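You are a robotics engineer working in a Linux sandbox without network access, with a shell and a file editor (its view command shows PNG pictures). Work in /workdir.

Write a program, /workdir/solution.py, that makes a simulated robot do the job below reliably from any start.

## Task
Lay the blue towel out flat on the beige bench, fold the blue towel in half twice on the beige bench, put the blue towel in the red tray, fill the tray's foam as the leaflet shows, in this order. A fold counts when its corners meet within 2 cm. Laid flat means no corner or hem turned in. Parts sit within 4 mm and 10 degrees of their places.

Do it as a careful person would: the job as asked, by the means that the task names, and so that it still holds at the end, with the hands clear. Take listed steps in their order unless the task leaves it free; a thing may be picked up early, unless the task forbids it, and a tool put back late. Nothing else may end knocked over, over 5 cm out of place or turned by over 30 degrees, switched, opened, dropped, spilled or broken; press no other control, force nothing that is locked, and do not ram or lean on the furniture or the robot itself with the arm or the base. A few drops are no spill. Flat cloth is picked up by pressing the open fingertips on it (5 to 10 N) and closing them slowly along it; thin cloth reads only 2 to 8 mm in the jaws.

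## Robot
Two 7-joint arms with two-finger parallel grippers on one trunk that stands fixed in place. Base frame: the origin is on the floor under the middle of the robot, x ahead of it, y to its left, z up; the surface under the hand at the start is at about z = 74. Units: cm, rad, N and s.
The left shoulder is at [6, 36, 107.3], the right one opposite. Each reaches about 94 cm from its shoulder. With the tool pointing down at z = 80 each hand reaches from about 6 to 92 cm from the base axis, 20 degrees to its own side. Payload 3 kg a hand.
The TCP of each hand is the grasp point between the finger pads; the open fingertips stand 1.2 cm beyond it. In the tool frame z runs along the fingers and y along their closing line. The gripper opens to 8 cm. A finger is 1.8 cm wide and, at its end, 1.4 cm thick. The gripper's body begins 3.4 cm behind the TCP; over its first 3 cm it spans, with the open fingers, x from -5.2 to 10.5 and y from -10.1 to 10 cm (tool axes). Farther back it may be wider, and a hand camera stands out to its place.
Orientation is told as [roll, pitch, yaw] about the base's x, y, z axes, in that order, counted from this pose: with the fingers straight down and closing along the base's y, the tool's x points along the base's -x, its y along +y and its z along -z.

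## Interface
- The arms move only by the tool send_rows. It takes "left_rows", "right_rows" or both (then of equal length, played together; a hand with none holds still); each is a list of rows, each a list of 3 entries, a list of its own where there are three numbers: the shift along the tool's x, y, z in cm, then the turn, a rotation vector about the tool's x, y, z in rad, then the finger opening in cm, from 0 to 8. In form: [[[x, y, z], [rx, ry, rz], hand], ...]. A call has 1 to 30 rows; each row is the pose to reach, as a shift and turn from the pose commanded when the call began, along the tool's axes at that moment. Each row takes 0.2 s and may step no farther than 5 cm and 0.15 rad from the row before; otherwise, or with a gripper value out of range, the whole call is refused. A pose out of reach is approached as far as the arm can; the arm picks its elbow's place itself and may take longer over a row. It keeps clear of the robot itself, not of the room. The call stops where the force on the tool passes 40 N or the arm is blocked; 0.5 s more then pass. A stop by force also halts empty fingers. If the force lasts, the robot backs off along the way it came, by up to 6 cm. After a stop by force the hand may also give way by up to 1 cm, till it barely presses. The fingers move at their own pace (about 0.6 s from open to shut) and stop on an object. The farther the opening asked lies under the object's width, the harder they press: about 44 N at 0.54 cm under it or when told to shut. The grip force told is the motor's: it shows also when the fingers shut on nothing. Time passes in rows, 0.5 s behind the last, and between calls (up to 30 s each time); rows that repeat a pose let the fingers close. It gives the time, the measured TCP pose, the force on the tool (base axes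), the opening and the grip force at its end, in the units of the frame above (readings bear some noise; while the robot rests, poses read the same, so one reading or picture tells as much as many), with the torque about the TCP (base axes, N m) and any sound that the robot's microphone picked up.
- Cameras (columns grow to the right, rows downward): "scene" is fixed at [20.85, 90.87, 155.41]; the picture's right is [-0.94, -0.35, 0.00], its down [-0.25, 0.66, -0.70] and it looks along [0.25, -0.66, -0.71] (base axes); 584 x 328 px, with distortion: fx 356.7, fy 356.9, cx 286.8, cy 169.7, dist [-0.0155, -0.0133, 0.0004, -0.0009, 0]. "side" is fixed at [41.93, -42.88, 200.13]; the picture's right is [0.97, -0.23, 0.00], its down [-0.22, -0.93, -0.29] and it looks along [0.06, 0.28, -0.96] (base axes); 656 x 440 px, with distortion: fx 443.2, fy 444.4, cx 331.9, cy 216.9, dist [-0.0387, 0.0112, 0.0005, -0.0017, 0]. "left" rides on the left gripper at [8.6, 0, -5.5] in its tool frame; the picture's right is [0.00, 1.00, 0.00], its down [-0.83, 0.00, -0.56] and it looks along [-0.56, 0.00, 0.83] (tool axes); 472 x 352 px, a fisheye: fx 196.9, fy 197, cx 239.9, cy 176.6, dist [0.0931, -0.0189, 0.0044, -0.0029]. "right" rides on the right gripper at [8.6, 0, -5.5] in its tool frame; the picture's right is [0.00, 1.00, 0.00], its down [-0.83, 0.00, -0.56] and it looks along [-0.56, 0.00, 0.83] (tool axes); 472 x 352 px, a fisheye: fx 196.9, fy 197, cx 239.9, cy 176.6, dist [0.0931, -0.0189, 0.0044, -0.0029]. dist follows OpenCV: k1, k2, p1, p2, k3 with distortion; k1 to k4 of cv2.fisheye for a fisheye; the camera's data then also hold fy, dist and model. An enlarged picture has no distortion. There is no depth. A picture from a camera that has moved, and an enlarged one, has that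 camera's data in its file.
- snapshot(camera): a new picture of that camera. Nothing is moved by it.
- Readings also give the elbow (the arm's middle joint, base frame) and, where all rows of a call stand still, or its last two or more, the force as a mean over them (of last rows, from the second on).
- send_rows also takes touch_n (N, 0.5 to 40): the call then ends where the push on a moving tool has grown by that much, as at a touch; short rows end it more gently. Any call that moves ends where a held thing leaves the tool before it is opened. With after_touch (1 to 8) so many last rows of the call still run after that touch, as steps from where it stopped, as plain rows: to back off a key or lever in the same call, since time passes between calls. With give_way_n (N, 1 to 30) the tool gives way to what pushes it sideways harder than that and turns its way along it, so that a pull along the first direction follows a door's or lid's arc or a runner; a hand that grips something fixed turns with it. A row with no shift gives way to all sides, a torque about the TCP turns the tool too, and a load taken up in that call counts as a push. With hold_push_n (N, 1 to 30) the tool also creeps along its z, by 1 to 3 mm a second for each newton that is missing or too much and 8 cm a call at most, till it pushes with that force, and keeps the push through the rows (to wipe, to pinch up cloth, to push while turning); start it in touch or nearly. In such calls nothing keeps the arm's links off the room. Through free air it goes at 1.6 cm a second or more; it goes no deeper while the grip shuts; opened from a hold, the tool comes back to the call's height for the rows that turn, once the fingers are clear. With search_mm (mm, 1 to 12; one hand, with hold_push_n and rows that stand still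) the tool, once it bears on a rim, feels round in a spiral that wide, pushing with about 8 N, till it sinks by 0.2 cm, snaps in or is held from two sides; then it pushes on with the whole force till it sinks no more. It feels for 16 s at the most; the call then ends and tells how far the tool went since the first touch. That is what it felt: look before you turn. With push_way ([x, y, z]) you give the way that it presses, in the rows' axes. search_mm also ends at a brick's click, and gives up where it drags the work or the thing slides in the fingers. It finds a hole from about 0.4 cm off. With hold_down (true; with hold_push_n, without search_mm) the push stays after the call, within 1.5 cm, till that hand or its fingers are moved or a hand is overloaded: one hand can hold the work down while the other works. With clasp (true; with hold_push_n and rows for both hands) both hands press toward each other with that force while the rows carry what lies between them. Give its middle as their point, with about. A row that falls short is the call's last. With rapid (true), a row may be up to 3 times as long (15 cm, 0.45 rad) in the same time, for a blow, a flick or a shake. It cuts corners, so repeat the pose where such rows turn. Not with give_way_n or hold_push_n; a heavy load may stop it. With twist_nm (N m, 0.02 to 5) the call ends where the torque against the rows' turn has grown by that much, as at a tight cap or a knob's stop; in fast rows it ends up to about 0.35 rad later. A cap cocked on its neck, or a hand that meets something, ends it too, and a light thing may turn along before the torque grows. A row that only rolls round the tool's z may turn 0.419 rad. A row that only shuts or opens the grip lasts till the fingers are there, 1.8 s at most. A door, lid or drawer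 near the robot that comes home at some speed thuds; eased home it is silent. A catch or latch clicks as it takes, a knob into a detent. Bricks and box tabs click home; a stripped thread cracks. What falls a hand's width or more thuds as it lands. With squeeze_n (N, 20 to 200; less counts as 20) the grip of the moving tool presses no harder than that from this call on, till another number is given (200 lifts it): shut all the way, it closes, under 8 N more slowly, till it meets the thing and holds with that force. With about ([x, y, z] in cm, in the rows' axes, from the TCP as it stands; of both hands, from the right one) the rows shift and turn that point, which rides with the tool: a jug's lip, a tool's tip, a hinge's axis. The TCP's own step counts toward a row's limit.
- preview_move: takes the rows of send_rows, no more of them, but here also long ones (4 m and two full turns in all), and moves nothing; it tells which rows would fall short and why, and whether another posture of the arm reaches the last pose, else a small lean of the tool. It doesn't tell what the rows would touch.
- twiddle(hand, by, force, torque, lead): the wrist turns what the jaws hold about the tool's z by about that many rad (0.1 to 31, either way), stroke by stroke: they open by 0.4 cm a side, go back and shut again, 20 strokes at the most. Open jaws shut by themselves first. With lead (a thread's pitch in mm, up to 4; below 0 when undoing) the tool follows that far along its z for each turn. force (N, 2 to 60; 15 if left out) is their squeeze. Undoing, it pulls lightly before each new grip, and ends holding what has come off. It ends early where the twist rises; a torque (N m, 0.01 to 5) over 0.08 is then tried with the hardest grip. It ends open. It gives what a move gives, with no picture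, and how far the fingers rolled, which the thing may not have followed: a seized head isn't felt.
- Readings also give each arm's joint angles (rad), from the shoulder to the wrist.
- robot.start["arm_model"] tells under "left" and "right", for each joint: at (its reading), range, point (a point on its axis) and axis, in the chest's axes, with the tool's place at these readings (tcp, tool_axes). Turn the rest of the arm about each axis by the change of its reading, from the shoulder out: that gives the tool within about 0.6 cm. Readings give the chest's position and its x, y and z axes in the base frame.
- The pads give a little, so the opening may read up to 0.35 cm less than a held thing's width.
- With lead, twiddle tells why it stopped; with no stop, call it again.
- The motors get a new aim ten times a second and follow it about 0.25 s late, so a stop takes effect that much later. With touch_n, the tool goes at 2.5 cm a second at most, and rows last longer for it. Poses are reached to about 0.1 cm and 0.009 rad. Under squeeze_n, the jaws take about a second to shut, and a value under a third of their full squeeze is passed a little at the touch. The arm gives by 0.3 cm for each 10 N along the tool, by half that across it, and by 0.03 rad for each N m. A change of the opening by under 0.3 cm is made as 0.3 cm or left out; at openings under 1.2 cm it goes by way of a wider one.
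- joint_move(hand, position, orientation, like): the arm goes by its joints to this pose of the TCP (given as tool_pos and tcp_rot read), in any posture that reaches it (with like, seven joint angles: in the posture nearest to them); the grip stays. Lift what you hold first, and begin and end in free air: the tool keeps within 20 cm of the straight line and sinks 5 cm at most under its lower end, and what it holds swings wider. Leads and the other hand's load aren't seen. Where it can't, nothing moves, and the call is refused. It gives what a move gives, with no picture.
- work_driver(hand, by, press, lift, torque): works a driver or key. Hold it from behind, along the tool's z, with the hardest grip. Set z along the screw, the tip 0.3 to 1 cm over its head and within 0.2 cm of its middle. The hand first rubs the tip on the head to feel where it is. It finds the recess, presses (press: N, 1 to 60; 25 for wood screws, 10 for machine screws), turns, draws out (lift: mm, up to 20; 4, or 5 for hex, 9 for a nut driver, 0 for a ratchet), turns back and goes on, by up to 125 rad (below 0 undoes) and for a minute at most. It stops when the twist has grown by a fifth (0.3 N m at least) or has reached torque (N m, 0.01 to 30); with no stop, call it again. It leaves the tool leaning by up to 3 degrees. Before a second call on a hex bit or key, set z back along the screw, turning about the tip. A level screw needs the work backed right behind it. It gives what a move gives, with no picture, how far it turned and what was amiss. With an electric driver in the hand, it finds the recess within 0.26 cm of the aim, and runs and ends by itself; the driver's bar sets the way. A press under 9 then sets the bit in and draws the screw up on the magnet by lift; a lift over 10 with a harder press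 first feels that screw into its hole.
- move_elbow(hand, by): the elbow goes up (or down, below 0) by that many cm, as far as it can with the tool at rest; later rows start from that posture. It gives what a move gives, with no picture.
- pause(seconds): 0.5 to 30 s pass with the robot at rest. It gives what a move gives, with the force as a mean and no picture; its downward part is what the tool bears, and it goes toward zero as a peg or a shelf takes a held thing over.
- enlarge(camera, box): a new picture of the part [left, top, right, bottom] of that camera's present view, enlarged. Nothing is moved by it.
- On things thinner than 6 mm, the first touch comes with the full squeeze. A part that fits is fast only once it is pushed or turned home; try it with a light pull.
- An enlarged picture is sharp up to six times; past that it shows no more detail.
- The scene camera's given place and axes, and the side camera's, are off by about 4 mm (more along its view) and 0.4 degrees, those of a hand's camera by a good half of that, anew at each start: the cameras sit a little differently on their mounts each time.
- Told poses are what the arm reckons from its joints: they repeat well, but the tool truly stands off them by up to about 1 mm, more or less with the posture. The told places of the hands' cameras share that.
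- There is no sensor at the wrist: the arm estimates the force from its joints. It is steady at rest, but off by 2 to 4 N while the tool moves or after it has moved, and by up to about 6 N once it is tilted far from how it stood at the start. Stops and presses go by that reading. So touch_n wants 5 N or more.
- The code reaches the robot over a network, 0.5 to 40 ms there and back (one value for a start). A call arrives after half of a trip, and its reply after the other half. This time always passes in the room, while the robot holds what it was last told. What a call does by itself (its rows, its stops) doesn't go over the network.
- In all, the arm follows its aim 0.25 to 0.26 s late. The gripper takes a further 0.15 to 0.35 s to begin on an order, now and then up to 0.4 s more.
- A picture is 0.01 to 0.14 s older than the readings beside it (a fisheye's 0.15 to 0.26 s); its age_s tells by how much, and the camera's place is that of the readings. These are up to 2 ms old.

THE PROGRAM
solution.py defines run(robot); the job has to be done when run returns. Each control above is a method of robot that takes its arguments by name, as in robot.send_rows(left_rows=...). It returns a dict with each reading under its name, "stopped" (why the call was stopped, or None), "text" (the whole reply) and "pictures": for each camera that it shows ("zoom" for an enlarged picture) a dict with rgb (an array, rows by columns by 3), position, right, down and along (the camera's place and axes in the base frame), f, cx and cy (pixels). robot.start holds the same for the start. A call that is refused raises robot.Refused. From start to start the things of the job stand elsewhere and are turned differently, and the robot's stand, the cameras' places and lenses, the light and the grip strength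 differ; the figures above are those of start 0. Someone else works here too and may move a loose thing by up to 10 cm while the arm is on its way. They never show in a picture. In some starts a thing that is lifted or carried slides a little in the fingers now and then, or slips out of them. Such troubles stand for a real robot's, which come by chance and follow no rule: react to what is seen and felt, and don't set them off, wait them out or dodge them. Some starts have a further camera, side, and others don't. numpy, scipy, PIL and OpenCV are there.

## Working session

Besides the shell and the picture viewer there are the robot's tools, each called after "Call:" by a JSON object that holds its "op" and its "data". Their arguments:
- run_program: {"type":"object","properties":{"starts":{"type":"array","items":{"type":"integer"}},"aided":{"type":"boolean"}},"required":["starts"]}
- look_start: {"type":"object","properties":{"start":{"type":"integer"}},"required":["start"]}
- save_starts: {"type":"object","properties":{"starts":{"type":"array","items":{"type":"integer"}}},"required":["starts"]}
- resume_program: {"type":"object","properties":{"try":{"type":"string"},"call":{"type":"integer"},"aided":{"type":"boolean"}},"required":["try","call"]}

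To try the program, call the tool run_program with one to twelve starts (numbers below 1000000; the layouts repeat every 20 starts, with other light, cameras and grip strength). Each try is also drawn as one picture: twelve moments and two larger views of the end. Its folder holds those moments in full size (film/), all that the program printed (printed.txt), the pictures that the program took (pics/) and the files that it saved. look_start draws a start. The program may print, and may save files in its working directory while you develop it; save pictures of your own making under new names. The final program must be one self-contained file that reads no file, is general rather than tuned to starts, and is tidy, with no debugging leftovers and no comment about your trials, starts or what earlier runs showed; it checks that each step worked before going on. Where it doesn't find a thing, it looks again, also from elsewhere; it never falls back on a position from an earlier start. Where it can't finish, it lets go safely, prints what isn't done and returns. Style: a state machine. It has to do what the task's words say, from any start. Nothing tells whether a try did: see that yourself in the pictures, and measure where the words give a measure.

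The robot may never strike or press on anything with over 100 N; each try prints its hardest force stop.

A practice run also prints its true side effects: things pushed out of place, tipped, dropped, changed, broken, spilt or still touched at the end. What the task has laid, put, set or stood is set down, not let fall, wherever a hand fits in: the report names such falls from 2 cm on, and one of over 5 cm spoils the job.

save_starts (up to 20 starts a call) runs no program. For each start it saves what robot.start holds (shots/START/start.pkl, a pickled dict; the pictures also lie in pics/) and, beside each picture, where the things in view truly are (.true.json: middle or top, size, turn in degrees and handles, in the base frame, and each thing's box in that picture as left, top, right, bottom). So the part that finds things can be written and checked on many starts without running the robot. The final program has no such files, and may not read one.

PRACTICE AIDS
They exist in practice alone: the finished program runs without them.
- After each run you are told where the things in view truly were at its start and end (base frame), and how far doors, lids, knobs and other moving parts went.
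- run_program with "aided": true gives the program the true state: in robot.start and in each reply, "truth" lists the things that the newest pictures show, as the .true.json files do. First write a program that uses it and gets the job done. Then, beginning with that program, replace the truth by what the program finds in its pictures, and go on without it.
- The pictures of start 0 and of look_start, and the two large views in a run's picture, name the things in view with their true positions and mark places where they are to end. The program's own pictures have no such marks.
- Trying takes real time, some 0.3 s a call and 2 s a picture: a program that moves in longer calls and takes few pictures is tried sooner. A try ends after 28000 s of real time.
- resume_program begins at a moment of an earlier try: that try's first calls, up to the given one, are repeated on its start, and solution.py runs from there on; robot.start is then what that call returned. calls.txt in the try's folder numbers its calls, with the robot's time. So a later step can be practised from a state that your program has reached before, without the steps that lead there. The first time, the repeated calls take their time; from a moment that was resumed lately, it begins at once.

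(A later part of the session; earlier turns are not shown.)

View /workdir/tmp/a.png

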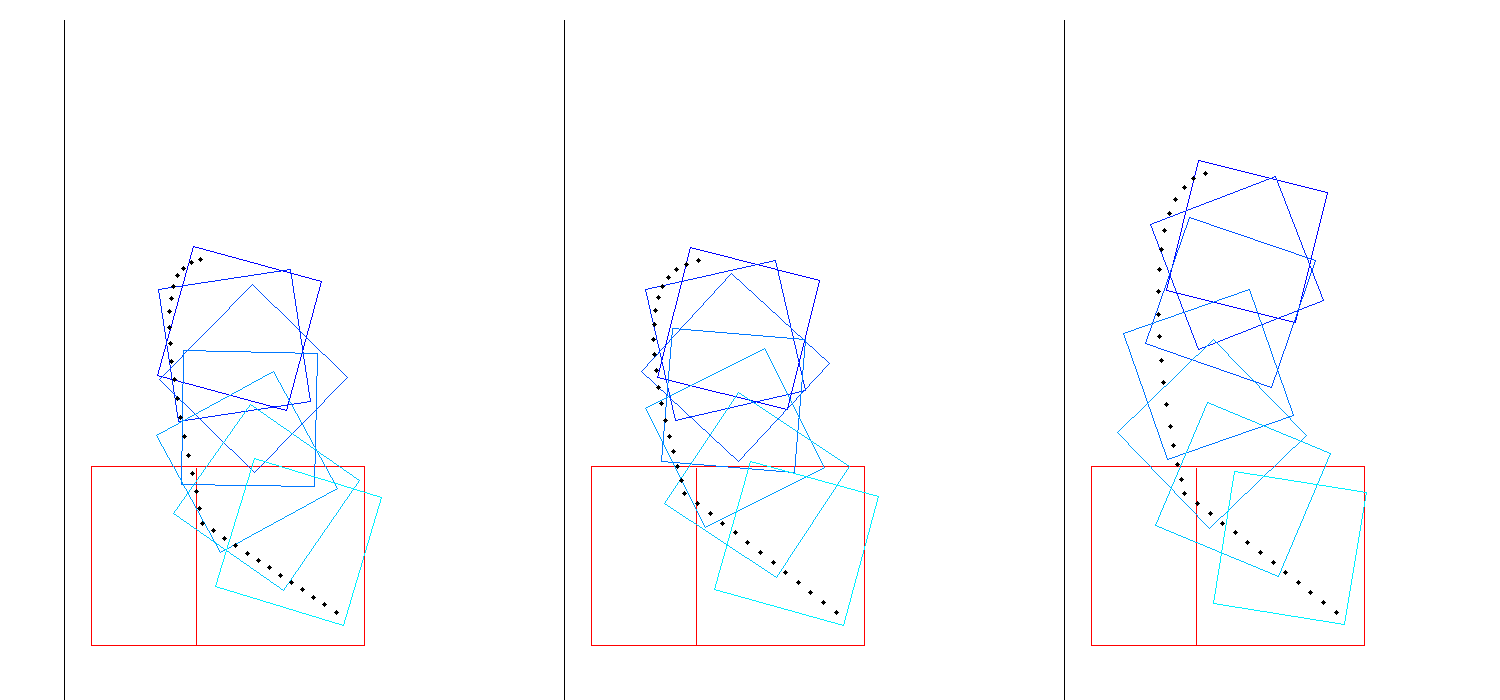

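```bash
cd /workdir; wc -l src/*.py; cat src/4_towel.py
```

```text
  168 src/0_base.py
  217 src/1_see.py
  171 src/2_rig.py
  437 src/3_parts.py
  552 src/4_towel.py
  262 src/5_job.py
 1807 total
# ---------------------------------------------------------------- the towel's outline

def evened(rim):
    """A rim smoothed, anticlockwise, in steps of 0.2 cm."""
    if cv2.contourArea(rim.astype(np.float32), True) < 0:
        rim = rim[::-1]
    rim = gaussian_filter1d(rim, 1.5, axis=0, mode="wrap")
    rim = np.vstack([rim, rim[:1]])
    run = np.r_[0, np.cumsum(norm(np.diff(rim, axis=0)))]
    return np.stack([np.interp(np.arange(0, run[-1], 0.2), run, rim[:, k]) for k in (0, 1)], 1)


def area(rim):
    return cv2.contourArea(rim.astype(np.float32))


def bends(rim, span):
    a, b = rim - np.roll(rim, span, 0), np.roll(rim, -span, 0) - rim
    return np.arctan2(a[:, 0] * b[:, 1] - a[:, 1] * b[:, 0], (a * b).sum(1))


def tips(rim):
    sharp = bends(rim, 5)
    return [i for i in range(len(rim)) if sharp[i] > 0.5 and sharp[i] == sharp.take(range(i - 6, i + 7), mode="wrap").max()]


def hems(rim):
    """Stretches of the rim that may be a whole hem, best first: (score, first index, last index)."""
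    sharp, wide = bends(rim, 5), bends(rim, 12)
    found = []
    for i, j in product(tips(rim), repeat=2):
        count = (j - i) % len(rim)
        if 110 < count < 190:
            between = sharp.take(range(i + 8, i + count - 7), mode="wrap")
            rough = (np.maximum(-between - 0.2, 0) + np.maximum(between - 0.6, 0)).sum()
            score = sum(min(wide[k], 1.5) + 0.5 * min(sharp[k], 1.3) for k in (i, j))
            found.append((score - 0.2 * abs(count * 0.2 - 32) - 0.2 * rough, i, j))
    return sorted(found, reverse=True)


def chord(rim, point, direction):
    """Where a line through a point leaves the rim, backward and forward, as distances along it."""
    along = (rim[np.abs((rim - point) @ perp(direction)) < 0.4] - point) @ direction
    need(len(along) > 1 and np.ptp(along) > 2, "the towel is not where its outline suggests")
    middle = (along.min() + along.max()) / 2
    return along[along < middle].mean(), along[along > middle].mean()


def corner_of(rim, u, v):
    """Where the two sides of a rim that face along u and along v meet."""
    a, b = rim @ u, rim @ v
    x, y = a[np.argmax(a + b)], b[np.argmax(a + b)]
    first, second = (a > x - 2) & (np.abs(b - y + 2.5) < 1.2), (b > y - 2) & (np.abs(a - x + 2.5) < 1.2)
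    return u * (np.median(a[first]) if first.any() else x) + v * (np.median(b[second]) if second.any() else y)


class Rectangle:
    """The rectangle along the sides of a rim; u points roughly ahead and v to the left."""

    def __init__(self, rim):
        self.rim = rim
        self.centre, _, angle = cv2.minAreaRect(rim.astype(np.float32))
        self.u = towards(wrap(np.radians(angle), np.pi / 2))
        for _ in range(2):
            sides = []
            for d in (self.u, perp(self.u), -self.u, -perp(self.u)):
                out, along = (rim - self.centre) @ d, (rim - self.centre) @ perp(d)
                side = (out > 0.3 * out.max()) & (np.abs(along) < 0.33 * np.ptp(along))
                sides.append(np.polyfit(along[side], out[side], 1) if side.sum() > 5 else (0, out.max()))
            slope, out = np.transpose(sides)
            self.centre = self.centre + self.u * (out[0] - out[2]) / 2 + perp(self.u) * (out[1] - out[3]) / 2
            self.u = towards(heading(self.u) - np.median(slope))
        self.v, self.size = perp(self.u), out[:2] + out[2:]

    def corner_gap(self):
        """How far the rim is from the rectangle's corners, at most."""
        corners = self.centre + grid([-0.5, 0.5], [-0.5, 0.5]).reshape(-1, 2) * self.size @ np.array([self.u, self.v])
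        return norm(self.rim[:, None] - corners).min(0).max()


def shades(view, blur):
    return np.log(cv2.GaussianBlur(view.rgb[..., 1:].sum(-1) + 20, (0, 0), blur))


def shortfall(view, rim, out, side):
    """How far inside a corner's outward side the top layer's hem shows as a dark line; 0 if that is little."""
    corner, shade = corner_of(rim, out, side), shades(view, 0.7)
    back, depths, slopes = np.arange(2, 9, 0.2), np.arange(1.0, 4, 0.05), np.arange(-0.2, 0.21, 0.02)
    hem = np.array([((rim - corner) @ out)[np.abs((rim - corner) @ side + b) < 0.4].max(initial=-2) for b in back])
    lines = corner + (hem - depths[:, None, None] - slopes[:, None] * (back - 2))[..., None] * out - back[:, None] * side
    inner, middle, outer = (view.sample(shade, np.insert(lines + out * shift, 2, view.z, -1)) for shift in (-0.3, 0, 0.3))
    dark = np.median(np.minimum(inner, outer) - middle, -1).max(1)
    return depths[dark.argmax()] if dark.max() > 0.028 and dark.argmax() > 1 else 0.0


def grooves(view, rim, margin):
    """The area of the dark lines that hems and pleats draw inside a rim, farther in than a margin."""
    inside = cv2.fillPoly(np.zeros(view.seen.shape, np.uint8), [((rim - view.origin) / view.res).astype(np.int32)], 1)
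    deep = cv2.distanceTransform(inside, cv2.DIST_L2, 5) * view.res > margin
    groove = cv2.morphologyEx(shades(view, 1.0), cv2.MORPH_BLACKHAT, cv2.getStructuringElement(cv2.MORPH_ELLIPSE, (7, 7)))
    return (deep & (groove > 0.05)).sum() * view.res ** 2


# least and most of the short and of the long side, widest gap at a corner, most groove
NEAT = (((32.0, 35.0), (32.0, 35.0), 1.1, np.inf), ((15.5, 17.5), (32.0, 34.8), 1.3, 1.0), ((15.5, 17.6), (15.5, 17.9), 1.4, 1.0))


def is_neat(view, rim, folds):
    """Whether the towel lies flat, or folded so many times with its corners together."""
    box, (*sides, gap, groove) = Rectangle(rim), NEAT[folds]
    return (all(low < size < high for size, (low, high) in zip(sorted(box.size), sides)) and area(rim) > 0.96 * box.size.prod()
            and box.corner_gap() < gap and grooves(view, rim, 1.8) < groove)


# ---------------------------------------------------------------- handling the towel

ELBOW_OUT = (-0.7, 1.1, 1.4, 2.1, -1.1, 1.4, -0.3)
ELBOW_AHEAD = (-0.3, 0.9, 1.1, 2.6, -2.1, 1.0, 1.3)
ELBOW_UP = (0.0, 0.1, 0.0, 2.1, 0.0, 0.9, 0.0)
ABREAST = {"left": -np.pi / 2, "right": np.pi / 2}
PRESS_Z = BENCH_Z + 1.1
SPLAY = 0.25
TILT = 0.33
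OVER, JUT = -3, 1.9
TRAIL = ((0, 91.2), (1, 88.2), (5, 85.7), (13.7, 78.5), (17.2, 76.6))


def pair(centre, z, span, splay=0.0, back=0.0, turn=0.0):
    """Waypoints for both hands abreast, leaning apart and back toward the robot; turn swings the pair round."""
    out = {h: towards(turn + SIGN[h] * np.pi / 2) for h in HANDS}
    return {h: way(centre + out[h] * span / 2, z, ABREAST[h] + turn, leaning(out[h], splay) + leaning(-AHEAD, back)) for h in HANDS}


def pinning(hand, pin, turn, tilt, gap, splay=SPLAY):
    """The waypoint, one of a pair abreast, at which the far finger's tip rests on a point; tilt lowers the near finger."""
    u = towards(turn)
    yaw, lean = ABREAST[hand] + turn, leaning(SIGN[hand] * perp(u), splay) + leaning(-u, tilt)
    place = pin - frame(yaw, lean) @ vec(0.9, SIGN[hand] * gap / 2, 1.2)
    return way(place, place[2], yaw, lean, gap)


def above(hand, waypoint, turn):
    """The way down to a waypoint, one of a pair abreast."""
    high = filled(way(waypoint[:2] + towards(turn) * 4 + SIGN[hand] * perp(towards(turn)) * 2, 88), waypoint)
    return [in_reach(hand, high, 0), in_reach(hand, filled(way(z=waypoint[2] + 3), waypoint), 0)]


class Scoop(NamedTuple):
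    """How a hand takes all layers at the towel's near end: its far finger pins them and the near one pushes them against that."""
    hand: str
    pin: np.ndarray     # where the far finger rests
    turn: float
    bite: float         # from the cloth's end to that finger
    tilt: float = 0.0   # the hand's lean, which takes the near finger below the bench's edge
    drop: float = 0.0   # or else how much lower that finger goes, on the bench
    ease: float = 0.0   # how far the hand rises while it shuts
    splay: float = SPLAY

    def pose(self, gap, up=0.0, grip=None):
        waypoint = pinning(self.hand, self.pin + vec(0, 0, up), self.turn, self.tilt + self.drop / (gap + 1.4), gap, self.splay)
        return filled(way(grip=grip), waypoint)

    def start(self):
        return self.pose(1.3 + self.bite)

    def closing(self):
        gaps = np.linspace(1.3 + self.bite, 1.3, 1 + int(2.2 * self.bite))
        steps = [self.pose(gap, grip=grip) for wider, gap in zip(gaps, gaps[1:]) for grip in (wider, gap)]
        return steps + [self.pose(0.5, up * self.ease, grip) for grip, up in ((1.3, 0.3), (0, 0.3), (0, 1), (0, 1))]


class Towel:
    """The two-handed work on the towel."""

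    def __init__(self, rig, bench):
        self.rig, self.bench = rig, bench
        self.centre = self.lane = self.scene = self.hint = None

    def ready(self, like):
        """Puts the arms, well above the bench, in a posture."""
        rig, waiting = self.rig, set(HANDS)
        for hand in HANDS * 2:
            if hand in waiting:
                place = (self.bench.edge + 17, self.bench.home[1] + 25 + SIGN[hand] * 22)
                with suppress(rig.robot.Refused):
                    rig.attempt(**{hand: way(z=max(92, rig.aim[hand][2]), grip=8)})
                    rig.posture(hand, way(place, 104, ABREAST[hand] * (like is ELBOW_OUT), (0, 0)), like)
                    waiting.remove(hand)
        need(not waiting, "an arm cannot get into its posture")

    def aside(self):
        """The waypoint at which the left hand is out of the right one's way."""
        return way((max(46, self.bench.edge + 10), self.lane + 38), 108, -0.9, (0, 0), 8)

    def stand_back(self):
        """Takes both hands up off the towel, and the left one aside."""
        rig, paths = self.rig, {}
        for hand, pose in rig.aim.items():
            y = SIGN[hand] * max(SIGN[hand] * pose[1], SIGN[hand] * self.centre[1] + 14)
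            up = way((np.clip(pose[0], 44, self.bench.edge + 20), y), max(94, pose[2]), pose[3], (0, 0), pose[6])
            paths[hand] = [way(z=max(pose[2], min(pose[2] + 4, 83))), in_reach(hand, up, 27)]
        paths["left"].append(self.aside())
        rig.move(**paths)

    def view(self, half=21, height=116):
        """The towel's rim as seen from above."""
        rig, bench = self.rig, self.bench
        self.stand_back()
        for _ in range(3):
            rig.move(hold=1, right=rig.overhead("right", (min(self.centre[0] - 2, bench.edge + 22), self.centre[1]), height))
            view = rig.look("right", self.centre, half, BENCH_Z + 0.2)
            rims = view.patches(is_towel(*view.tint(bench.paper["right"])), 30)
            if rims:
                middle = (rims[0].min(0) + rims[0].max(0)) / 2
                whole = np.abs(rims[0] - self.centre).max() < half + 0.5
                self.centre = middle
                if whole:
                    self.scene = view
                    return evened(rims[0])
            half, height = half + 6, min(height + 8, 126)
        raise Setback("the towel is not in sight")

    def reachable(self, *pairs):
        return {h: [in_reach(h, filled(p[h], self.rig.aim[h]), 27) for p in pairs] for h in HANDS}

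    def sweep(self, *pairs, **arguments):
        """Moves both hands, with the towel, through pairs of waypoints."""
        self.rig.move(**self.reachable(*pairs), **arguments)

    # ----- taking hold

    def stances(self, hand, xy, yaw, opening):
        """Ways to set open fingertips on a point, square to a yaw and clear of the things around: (cost, waypoint)."""
        obstacles, found = self.bench.obstacles(), []
        for quarter, lean in product((-1, 0, 1, 2), (0, -0.25, 0.25, 0.5)):
            turn = ABREAST[hand] + wrap(yaw + quarter * np.pi / 2 - ABREAST[hand])
            pose = way(xy, PRESS_Z + 0.7 * abs(lean), turn, leaning(towards(turn), lean), opening)
            on_bench = xy[0] - self.bench.edge > max(2, 0.8 + abs(np.sin(turn)) * (opening / 2 + 0.7))
            if on_bench and room(pose, obstacles) > 0.5 and 25 < norm(stretch_of(hand, pose)) < 71.3:
                found.append((abs(turn - ABREAST[hand]) + 2 * abs(lean) + lean + 0.8 * abs(quarter), pose))
        return found

    def approach(self, grasps):
        """Paths that bring the hands from well above to just over their grasps, the right one ahead of the left."""
        paths = {}
        for hand, grasp in grasps.items():
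            start, top = self.rig.aim[hand], 103 if hand == "left" and grasp[0] > self.bench.leaflet[0] - 12 else 90
            high, low = (in_reach(hand, filled(way(z=min(z, start[2])), grasp), 27) for z in (top, 84))
            paths[hand] = [high if hand == "right" else 0.7 * start + 0.3 * high, high, low, filled(way(z=grasp[2] + 2), grasp)]
        return paths

    def press(self, grasps):
        """Brings the fingertips down on the towel."""
        rig = self.rig
        rig.move(**{h: filled(way(z=g[2] + 0.9), g) for h, g in grasps.items()})
        rig.rub(step=0.25, hold=1, **grasps)
        print('  press', [(round(rig.pos[h][2] - g[2], 2), round(rig.force[h][2])) for h, g in grasps.items()], end='') #DEV

    def pinch(self, grasps, inward=1.5):
        """Gathers a ridge of cloth between the fingers and lifts it a little; a hand that misses tries again, farther in and harder."""
        rig, middle = self.rig, np.mean([g[:2] for g in grasps.values()], 0)
        for _ in range(3):
            self.press(grasps)
            closing = {h: [filled(way(grip=gap), g) for gap in (*np.linspace(g[6], 1.4, 5)[1:], 0, 0, 0)] for h, g in grasps.items()}
            rig.rub(options={"squeeze_n": 200}, **closing)
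            missed = self.lift({h: unit(middle - g[:2]) * 0.4 for h, g in grasps.items()})
            if not missed:
                return
            grasps = {h: grasps[h] + vec(*unit(self.centre - grasps[h][:2]) * inward, -0.1, 0, 0, 0, 0) for h in missed}
            rig.fingers(**{h: [g[6]] * 2 for h, g in grasps.items()})
        raise Setback("a hand missed the towel")

    def lift(self, shifts):
        """Raises shut hands a little, each with a level shift; gives those that hold nothing."""
        rig = self.rig
        if max(rig.width[h] for h in shifts) > 0.5:
            rig.fingers(**dict.fromkeys(shifts, 0))
        rig.rub(step=1.0, **{h: way(rig.aim[h][:2] + shift, BENCH_Z + 4.5, grip=0) for h, shift in shifts.items()})
        print(' lifted', [rig.width[h] for h in shifts]) #DEV
        return [h for h in shifts if rig.width[h] < 0.12]

    def tauten(self, poses, spans):
        """Draws the hands apart, through the waypoints that poses gives for each span, till the towel pulls; gives the span before."""
        rig, pulls = self.rig, []
        for span in spans:
            self.sweep(poses(span), hold=1)
            pulls.append((rig.force["right"] - rig.force["left"]) @ unit(rig.pos["left"] - rig.pos["right"]))
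            if pulls[-1] - pulls[0] > 5:
                break
        print('  span %.1f' % span, np.round(pulls).astype(int)) #DEV
< truncated lines 299-333 >
..., 5, 5], right=[2, 4, 5, 5])
        self.centre = vec(self.bench.edge + 14, self.lane)

    def trails_far(self):
        """Whether enough of the held towel lies on the bench to keep it there when its hem hangs over the edge."""
        blue = False
        for hand in HANDS:
            view = TopView(self.rig.robot.snapshot(camera=hand)["pictures"][hand], (self.bench.edge + 31, self.lane), (9, 20), res=0.4)
            blue = blue | is_towel(*view.tint(self.bench.paper[hand])) & view.seen
            print('  far', hand, int((is_towel(*view.tint(self.bench.paper[hand])) & view.seen).sum() * 0.16), end='') #DEV
        print() #DEV
        return blue.sum() * view.res ** 2 > 120

    def draw_out(self, rim):
        """Draws the towel away from the robot under two fingertips on its far hem, which pulls it straight."""
        box, obstacles, grasps, goals = Rectangle(rim), self.bench.obstacles(), {}, {}
        for hand in HANDS:
            for aside in SIGN[hand] * np.arange(min(box.size[1] / 2 - 2, 14.5), 3, -1):
                goal = in_reach(hand, way((self.bench.edge + TOWEL_SIDE + 1.2, self.lane + aside), PRESS_Z, 0, (0, 0), 0.5))
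                goal[2] += 0.1 + 0.7 * norm(goal[4:6])
                point = box.centre + box.v * aside
                grasps[hand], goals[hand] = filled(way(point + box.u * (chord(rim, point, box.u)[1] - 1.6)), goal), goal
                if min(room(goal, obstacles), room(grasps[hand], obstacles)) > 1:
                    break
        self.rig.move(**self.approach(grasps))
        self.press(grasps)
        self.rig.rub(step=0.8, hold=1, **goals)
        print(' drawn', [self.rig.force[h] for h in HANDS], aside) #DEV
        self.centre = vec(self.bench.edge + 19, self.lane)

    def shake_out(self, rim):
        """Hangs the towel by the sharpest corner that a hand can get at and trails it out on the bench."""
        rig, sharp, edge = self.rig, bends(rim, 10), self.bench.edge
        options = []
        for k, hand in product(tips(rim), HANDS):
            inward = unit(rim[(k + 10) % len(rim)] + rim[k - 10] - 2 * rim[k])
            point = rim[k] + 2.6 * inward
            options += [(0.3 * cost - sharp[k] + 0.04 * norm(point - self.hint), hand, grasp)
                        for cost, grasp in self.stances(hand, point, heading(inward), 3.6)]
        for _, hand, grasp in sorted(options, key=lambda option: option[0])[:12]:
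            if rig.feasible(**self.approach({hand: grasp})):
                break
        else:
            raise Setback("no corner of the towel can be got at")
        print('  tip', hand, np.round(grasp[:6] - [edge, self.lane, 74, 0, 0, 0], 1)) #DEV
        if hand == "left":
            self.bench.withdraw("right")
        rig.move(**{hand: [*self.approach({hand: grasp})[hand][:-1], way(z=grasp[2] + 3)]})
        rig.attempt(step=0.25, options={"touch_n": 6}, **{hand: grasp})
        grasp[2] = max(grasp[2], rig.pos[hand][2] - 0.3)
        self.pinch({hand: grasp})
        far, near = (vec(edge + x, self.lane + y) for x, y in ((min(30, 72 - edge), 15), (8, -15)))
        path = ((rig.aim[hand], 96), (far, 122), (far, 118), (0.9 * far + 0.1 * near, 110), (near, 78))
        rig.move(step=3, **{hand: [in_reach(hand, way(xy, z, ABREAST[hand], (0, 0), 0), 27) for xy, z in path]})
        rig.fingers(**{hand: [2, 4, 5, 5]})
        self.centre = (far + near) / 2

    def put_down(self):
        """Lays whatever the hands hold of the towel on the bench."""
        rig = self.rig
        hands = [h for h in HANDS if rig.aim[h][6] == 0]
        if any(rig.width[h] > 0.12 and rig.pos[h][2] > 81 for h in hands):
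            middle = np.mean([rig.aim[h][:3] for h in hands], 0)
            near = 6 + middle[0] - min(rig.aim[h][0] for h in hands)
            ahead = max(near, min(8 + 0.6 * (middle[2] - 78), 24))
            shifts = (vec(self.bench.edge + x, self.lane, z) - middle for x, z in ((ahead, middle[2]), (near, 78.5)))
            poses = [{h: filled(way(rig.aim[h][:2] + shift[:2], rig.aim[h][2] + shift[2]), rig.aim[h]) for h in hands} for shift in shifts]
            rig.attempt(step=3, **{h: [in_reach(h, p[h], 27) for p in poses] for h in hands})
            self.centre = vec(self.bench.edge + 16, self.lane)

    # ----- folding

    def strip_place(self):
        """The middle and heading for the doubled towel, so that one corner juts over the bench's edge and the hands have room at both ends."""
        bench = self.bench
        side, obstacles, options = bench.berth()[1] + 14.5, bench.obstacles(), []
        for y, turn in product(side + np.arange(10, 30), np.arange(-0.55, -0.2, 0.05)):
            u, v = towards(turn), perp(towards(turn))
            end = vec(bench.edge - JUT + turn, y) + v * TOWEL_SIDE / 4
            grips = {h: pinning(h, vec(*(end + u * 2.5 + SIGN[h] * v * 7.6), BENCH_Z), turn, TILT * (h == "right"), 2) for h in HANDS}
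            margins = (*((norm(stretch_of(h, grips[h])) - 24) / 2 for h in HANDS), y + TOWEL_SIDE * u[1] - side - 1,
                       room(pair(end + u * 31, 77, 13.4, SPLAY, turn=turn)["left"], obstacles))
            options.append((min(*margins, 2) - abs(turn + 0.35) - 0.01 * y, end + u * TOWEL_SIDE / 2, turn, margins))
        print('  place', np.round(max(options, key=lambda option: option[0])[3], 1)) #DEV
        return max(options, key=lambda option: option[0])[1:3]

    def fold_once(self, rim):
        """Lifts the flat towel by the ends of its midline, swings it round and lays it down doubled, moving to the left."""
        bench, box = self.bench, Rectangle(rim)
        bench.edge = find_edge(self.scene, bench.paper["right"], bench.edge + 1.5, 3, self.lane + np.arange(-18, 18))
        right, left = chord(rim, box.centre, box.v)
        middle, span, turn = box.centre + box.v * (left + right) / 2, left - right - 2.8, heading(box.u)
        goal, slant = self.strip_place()
        grasps = {h: filled(p, way(grip=4.4)) for h, p in pair(middle, PRESS_Z, span, turn=turn).items()}
        self.rig.move(**self.approach(grasps))
        self.pinch(grasps, 0)
        self.sweep(pair(middle, 86, span - 1, turn=turn), pair(middle, 93, span - 1.2), step=2.5)
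        span = self.tauten(lambda s: pair(middle, 93, s), span + vec(-0.8, -0.2, 0.4, 1.0))
        forward = perp(towards(slant))
        start = goal - forward * 11
        for turn in slant + np.pi / 2 * vec(1, -1) * (1 if goal[1] < -2 else -1):
            swing = [pair(middle + (start - middle) * k, 93, span - 0.3, turn=turn * k) for k in np.linspace(0, 1, 7)[1:]]
            laying = [pair(start + forward * run, z, span, turn=turn) for run, z in TRAIL]
            overswing = pair(start, 93, span, turn=1.1 * turn)
            if self.rig.feasible(**self.reachable(*swing[1::2], overswing, *laying[::2], pair(goal + forward * 9, 77, span, turn=turn))):
                break
            print('not', turn, self.rig.preview[:300]) #DEV
        self.sweep(*swing, turn=0.1, hold=3)
        self.sweep(*laying, step=2)
        self.lay_down(forward, 0.0)
        self.centre = goal

    def lay_down(self, forward, thickness, opening=4.0, hands=HANDS):
        """Lowers the held cloth and opens the leading fingers; the hands move and open by turns, as grippers lag."""
        rig = self.rig
        rig.rub(step=0.3, **{h: way(z=PRESS_Z + 0.55 + thickness + 0.7 * norm(rig.aim[h][4:6])) for h in hands})
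        if V.get('pics') and thickness: rig.robot.enlarge(camera='right', box=[110, 100, 370, 270]); rig.robot.tw('down') #DEV
        paths = {h: [] for h in hands}
        for hand, gap in product(hands, np.linspace(1.3, opening, 4)):
            paths[hand] += [way(grip=gap), in_reach(hand, filled(way(rig.aim[hand][:2] + forward * gap / 2, grip=gap), rig.aim[hand]), 0)]
        rig.rub(hold=1, **paths)

    def scoop(self, how, weights):
        """Scoops with the right hand while the left one, at the first of some waypoints that suits, keeps the top layer from creeping."""
        rig, start = self.rig, how.start()
        for weight in (in_reach("left", waypoint) for waypoint in weights):
            paths = {"left": above("left", weight, how.turn), "right": above("right", start, how.turn)}
            if rig.feasible(left=[*paths["left"], weight + vec(0, -0.7, 0, 0, 0, 0, 0)], right=[*paths["right"], how.pose(0.5)]):
                break
            print('   no', weight, rig.preview[:200].replace('\n', ' ')) #DEV
        rig.move(**paths)
        self.press({"left": weight, "right": start})
        rig.rub(options={"squeeze_n": 200}, left=weight, right=how.closing())
        rig.rub(left=way(z=weight[2] + 4))

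    def take_end(self, box):
        """Takes the doubled towel's jutting end by both corners; gives each hand's bite and the span between them."""
        rig, turn, end = self.rig, heading(box.u), box.centre - box.u * (box.size[0] / 2 - 3)
        sides = dict(zip(HANDS[::-1], chord(box.rim, end, box.v)))
        bites = {"left": 2.3, "right": np.clip((self.bench.edge - box.rim[:, 0].min() + 0.6) / box.u[0], 2.3, 3.3)}

        def pin(hand, inset):
            hem = chord(box.rim, end + box.v * (sides[hand] - SIGN[hand] * 2.3), box.u)[0]
            return vec(*(end + box.u * (hem + bites[hand]) + box.v * (sides[hand] - SIGN[hand] * inset)), BENCH_Z)

        left = Scoop("left", pin("left", 1.4), turn, bites["left"], drop=0.27, ease=0.45)
        right = Scoop("right", pin("right", 0.8), turn, bites["right"], tilt=TILT, ease=0.45)
        for ahead in (0, 5, 10, 15):
            with suppress(rig.robot.Refused):
                high = above("right", right.start(), turn)[0]
                rig.posture("right", filled(way(high[:2] + AHEAD * ahead, 88 + ahead / 2), high), ELBOW_AHEAD)
                break
        points = [end + box.u * (box.size[0] - back) + box.v * (sides["right"] + aside) for back in (6, 9, 12) for aside in np.arange(7, 14, 1.5)]
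        self.scoop(right, [pinning("left", vec(*point, BENCH_Z - 0.08), turn, 0, 2) for point in points])
        rig.rub(left=filled(way(z=rig.aim["left"][2]), left.start()))
        self.press({"left": left.start()})
        rig.rub(options={"squeeze_n": 200}, left=left.closing(), right=rig.aim["right"])
        print(' shut', [rig.width[h] for h in HANDS], end='') #DEV
        need(not self.lift(dict.fromkeys(HANDS, box.u * 2.8)), "a hand missed the towel's end")
        if V.get('pics'): rig.robot.enlarge(camera='right', box=[110, 100, 370, 270]); rig.robot.tw('lifted') #DEV
        return bites, sides["left"] - sides["right"] - 3.6

    def far_corner(self, box, expected):
        """Where the right hand, on its way there, sees the doubled towel's far right corner."""
        view = self.rig.look("right", expected + box.v * 2, 7, BENCH_Z + 0.25, 0.07)
        around = box_distance((view.xy - expected) @ np.array([box.u, box.v]).T - (0, 2), (5, 5)) < 0
        rims = view.patches(is_towel(*view.tint(self.bench.paper["right"])) & around, 12)
        corner = corner_of(rims[0], box.u, -box.v) if rims else expected
        print('  corner', corner - expected) #DEV
        return corner if norm(corner - expected) < 3 else expected

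    def fold_twice(self, rim):
        """Carries the jutting end of the doubled towel over onto its far end."""
        box = Rectangle(rim)
        turn, corner = heading(box.u), corner_of(rim, box.u, -box.v)
        print('  jut %.2f' % (self.bench.edge - rim[:, 0].min()), 'edge %.2f' % (self.bench.edge - self.rig.robot.edge)) #DEV
        bites, span = self.take_end(box)

        def arc(*points):
            end = corner + box.v * (span / 2 + 1.25)
            return ({h: pair(end - box.u * (short + bites[h]), z, span, SPLAY, turn=turn)[h] for h in HANDS} for short, z in points)

        self.sweep(*arc((20, 84.2), (14.2, 88.2), (10, 87.1), (6, 84)), step=1.5, hold=2)
        corner = self.far_corner(box, corner)
        if V.get('pics'): self.rig.robot.tw('arc'); print('   seen', corner - self.rig.robot.o[:2]) #DEV
        self.sweep(*arc((1.5, 79.2), (0, 77.4)), step=1.5)
        self.lay_down(box.u, 0.45)
        self.centre = box.centre + box.u * 8.3

    def stroke(self, corner, out, side, short, floor):
        """One finger pins the lower hems by a corner while the other, closing, draws the top layer out to them."""
        pin, yaw = corner - out * min(1.0, short - 0.3) - side * 2.2, 0.75 + wrap(heading(perp(out)) - 0.75, np.pi)
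        gaps = np.linspace(2.8 + short, 2.5, 2 + int(short / 0.7))
        poses = [way(pin - out * gap / 2, PRESS_Z + 0.3 + floor, yaw, leaning(out, 0.2 / (gap + 1.4)), gap) for gap in gaps]
        self.rig.move(**self.approach({"right": poses[0]}))
        self.press({"right": poses[0]})
        self.rig.rub(hold=1, right=[filled(way(grip=grip), pose) for wider, pose in zip(gaps, poses[1:]) for grip in (wider, pose[6])])

    # ----- stowing

    def towing(self, u, goal, across):
        """Waypoints that swing the folded towel, which trails along u, round and over the tray's left wall."""
        start, entry = self.rig.aim["right"][:2], goal + across * 13
        handles = start, start + towards(heading(-u) + 1.1) * 7, entry + towards(heading(across) + 0.3) * 8, entry
        t = np.linspace(0, 1, 14)[1:, None]
        curve = sum(k * t ** i * (1 - t) ** (3 - i) * handle for i, (k, handle) in enumerate(zip((1, 3, 3, 1), handles)))
        tail, path = start + u * 9, []
        for xy in (*curve, *np.linspace(entry, goal - across * 5.7, 12)[1:]):
            tail = xy + unit(tail - xy) * 9
            z = np.interp((xy - goal) @ across, (-5.7, -2, 14, 21), (77.6, 81.3, 81.3, 78.5))
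            path.append(in_reach("right", way(xy, z, ABREAST["right"] + heading(tail - xy), (0, 0), 0)))
        return path

    def stow(self, rim):
        """Takes the folded towel by the middle of its crease and tows it into the tray's compartment."""
        rig, box, tray, bite = self.rig, Rectangle(rim), self.bench.tray, 3.8
        turn, goal, across = heading(box.u), posed(COMPARTMENT, tray)[:2], perp(towards(tray[3]))
        pin = box.centre + box.u * (chord(rim, box.centre, box.u)[0] + bite) - box.v * 1.2
        points = [box.centre + box.u * (box.size[0] / 2 - back) + box.v * aside for back in (2.5, 5) for aside in (5.8, 6.8)]
        self.scoop(Scoop("right", vec(*pin, BENCH_Z + 0.05), turn, bite, drop=0.36, splay=0),
                   [pinning("left", vec(*point, BENCH_Z - 0.03), turn, 0, 2, 0.45) for point in points])
        rig.move(left=[way(rig.aim["left"][:2] + box.v * 6 - box.u * 6, 92), self.aside()])
        print(' shut', rig.width['right'], end='') #DEV
        need(not self.lift({"right": box.u * 2.8}), "the hand missed the towel's crease")
        if V.get('pics'): rig.robot.enlarge(camera='right', box=[110, 100, 370, 270]); rig.robot.tw('lifted') #DEV
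        rig.move(step=2, right=self.towing(box.u, goal, across))
        self.centre = goal
        self.lay_down(-across, 0.95, 3.1, ["right"])
```

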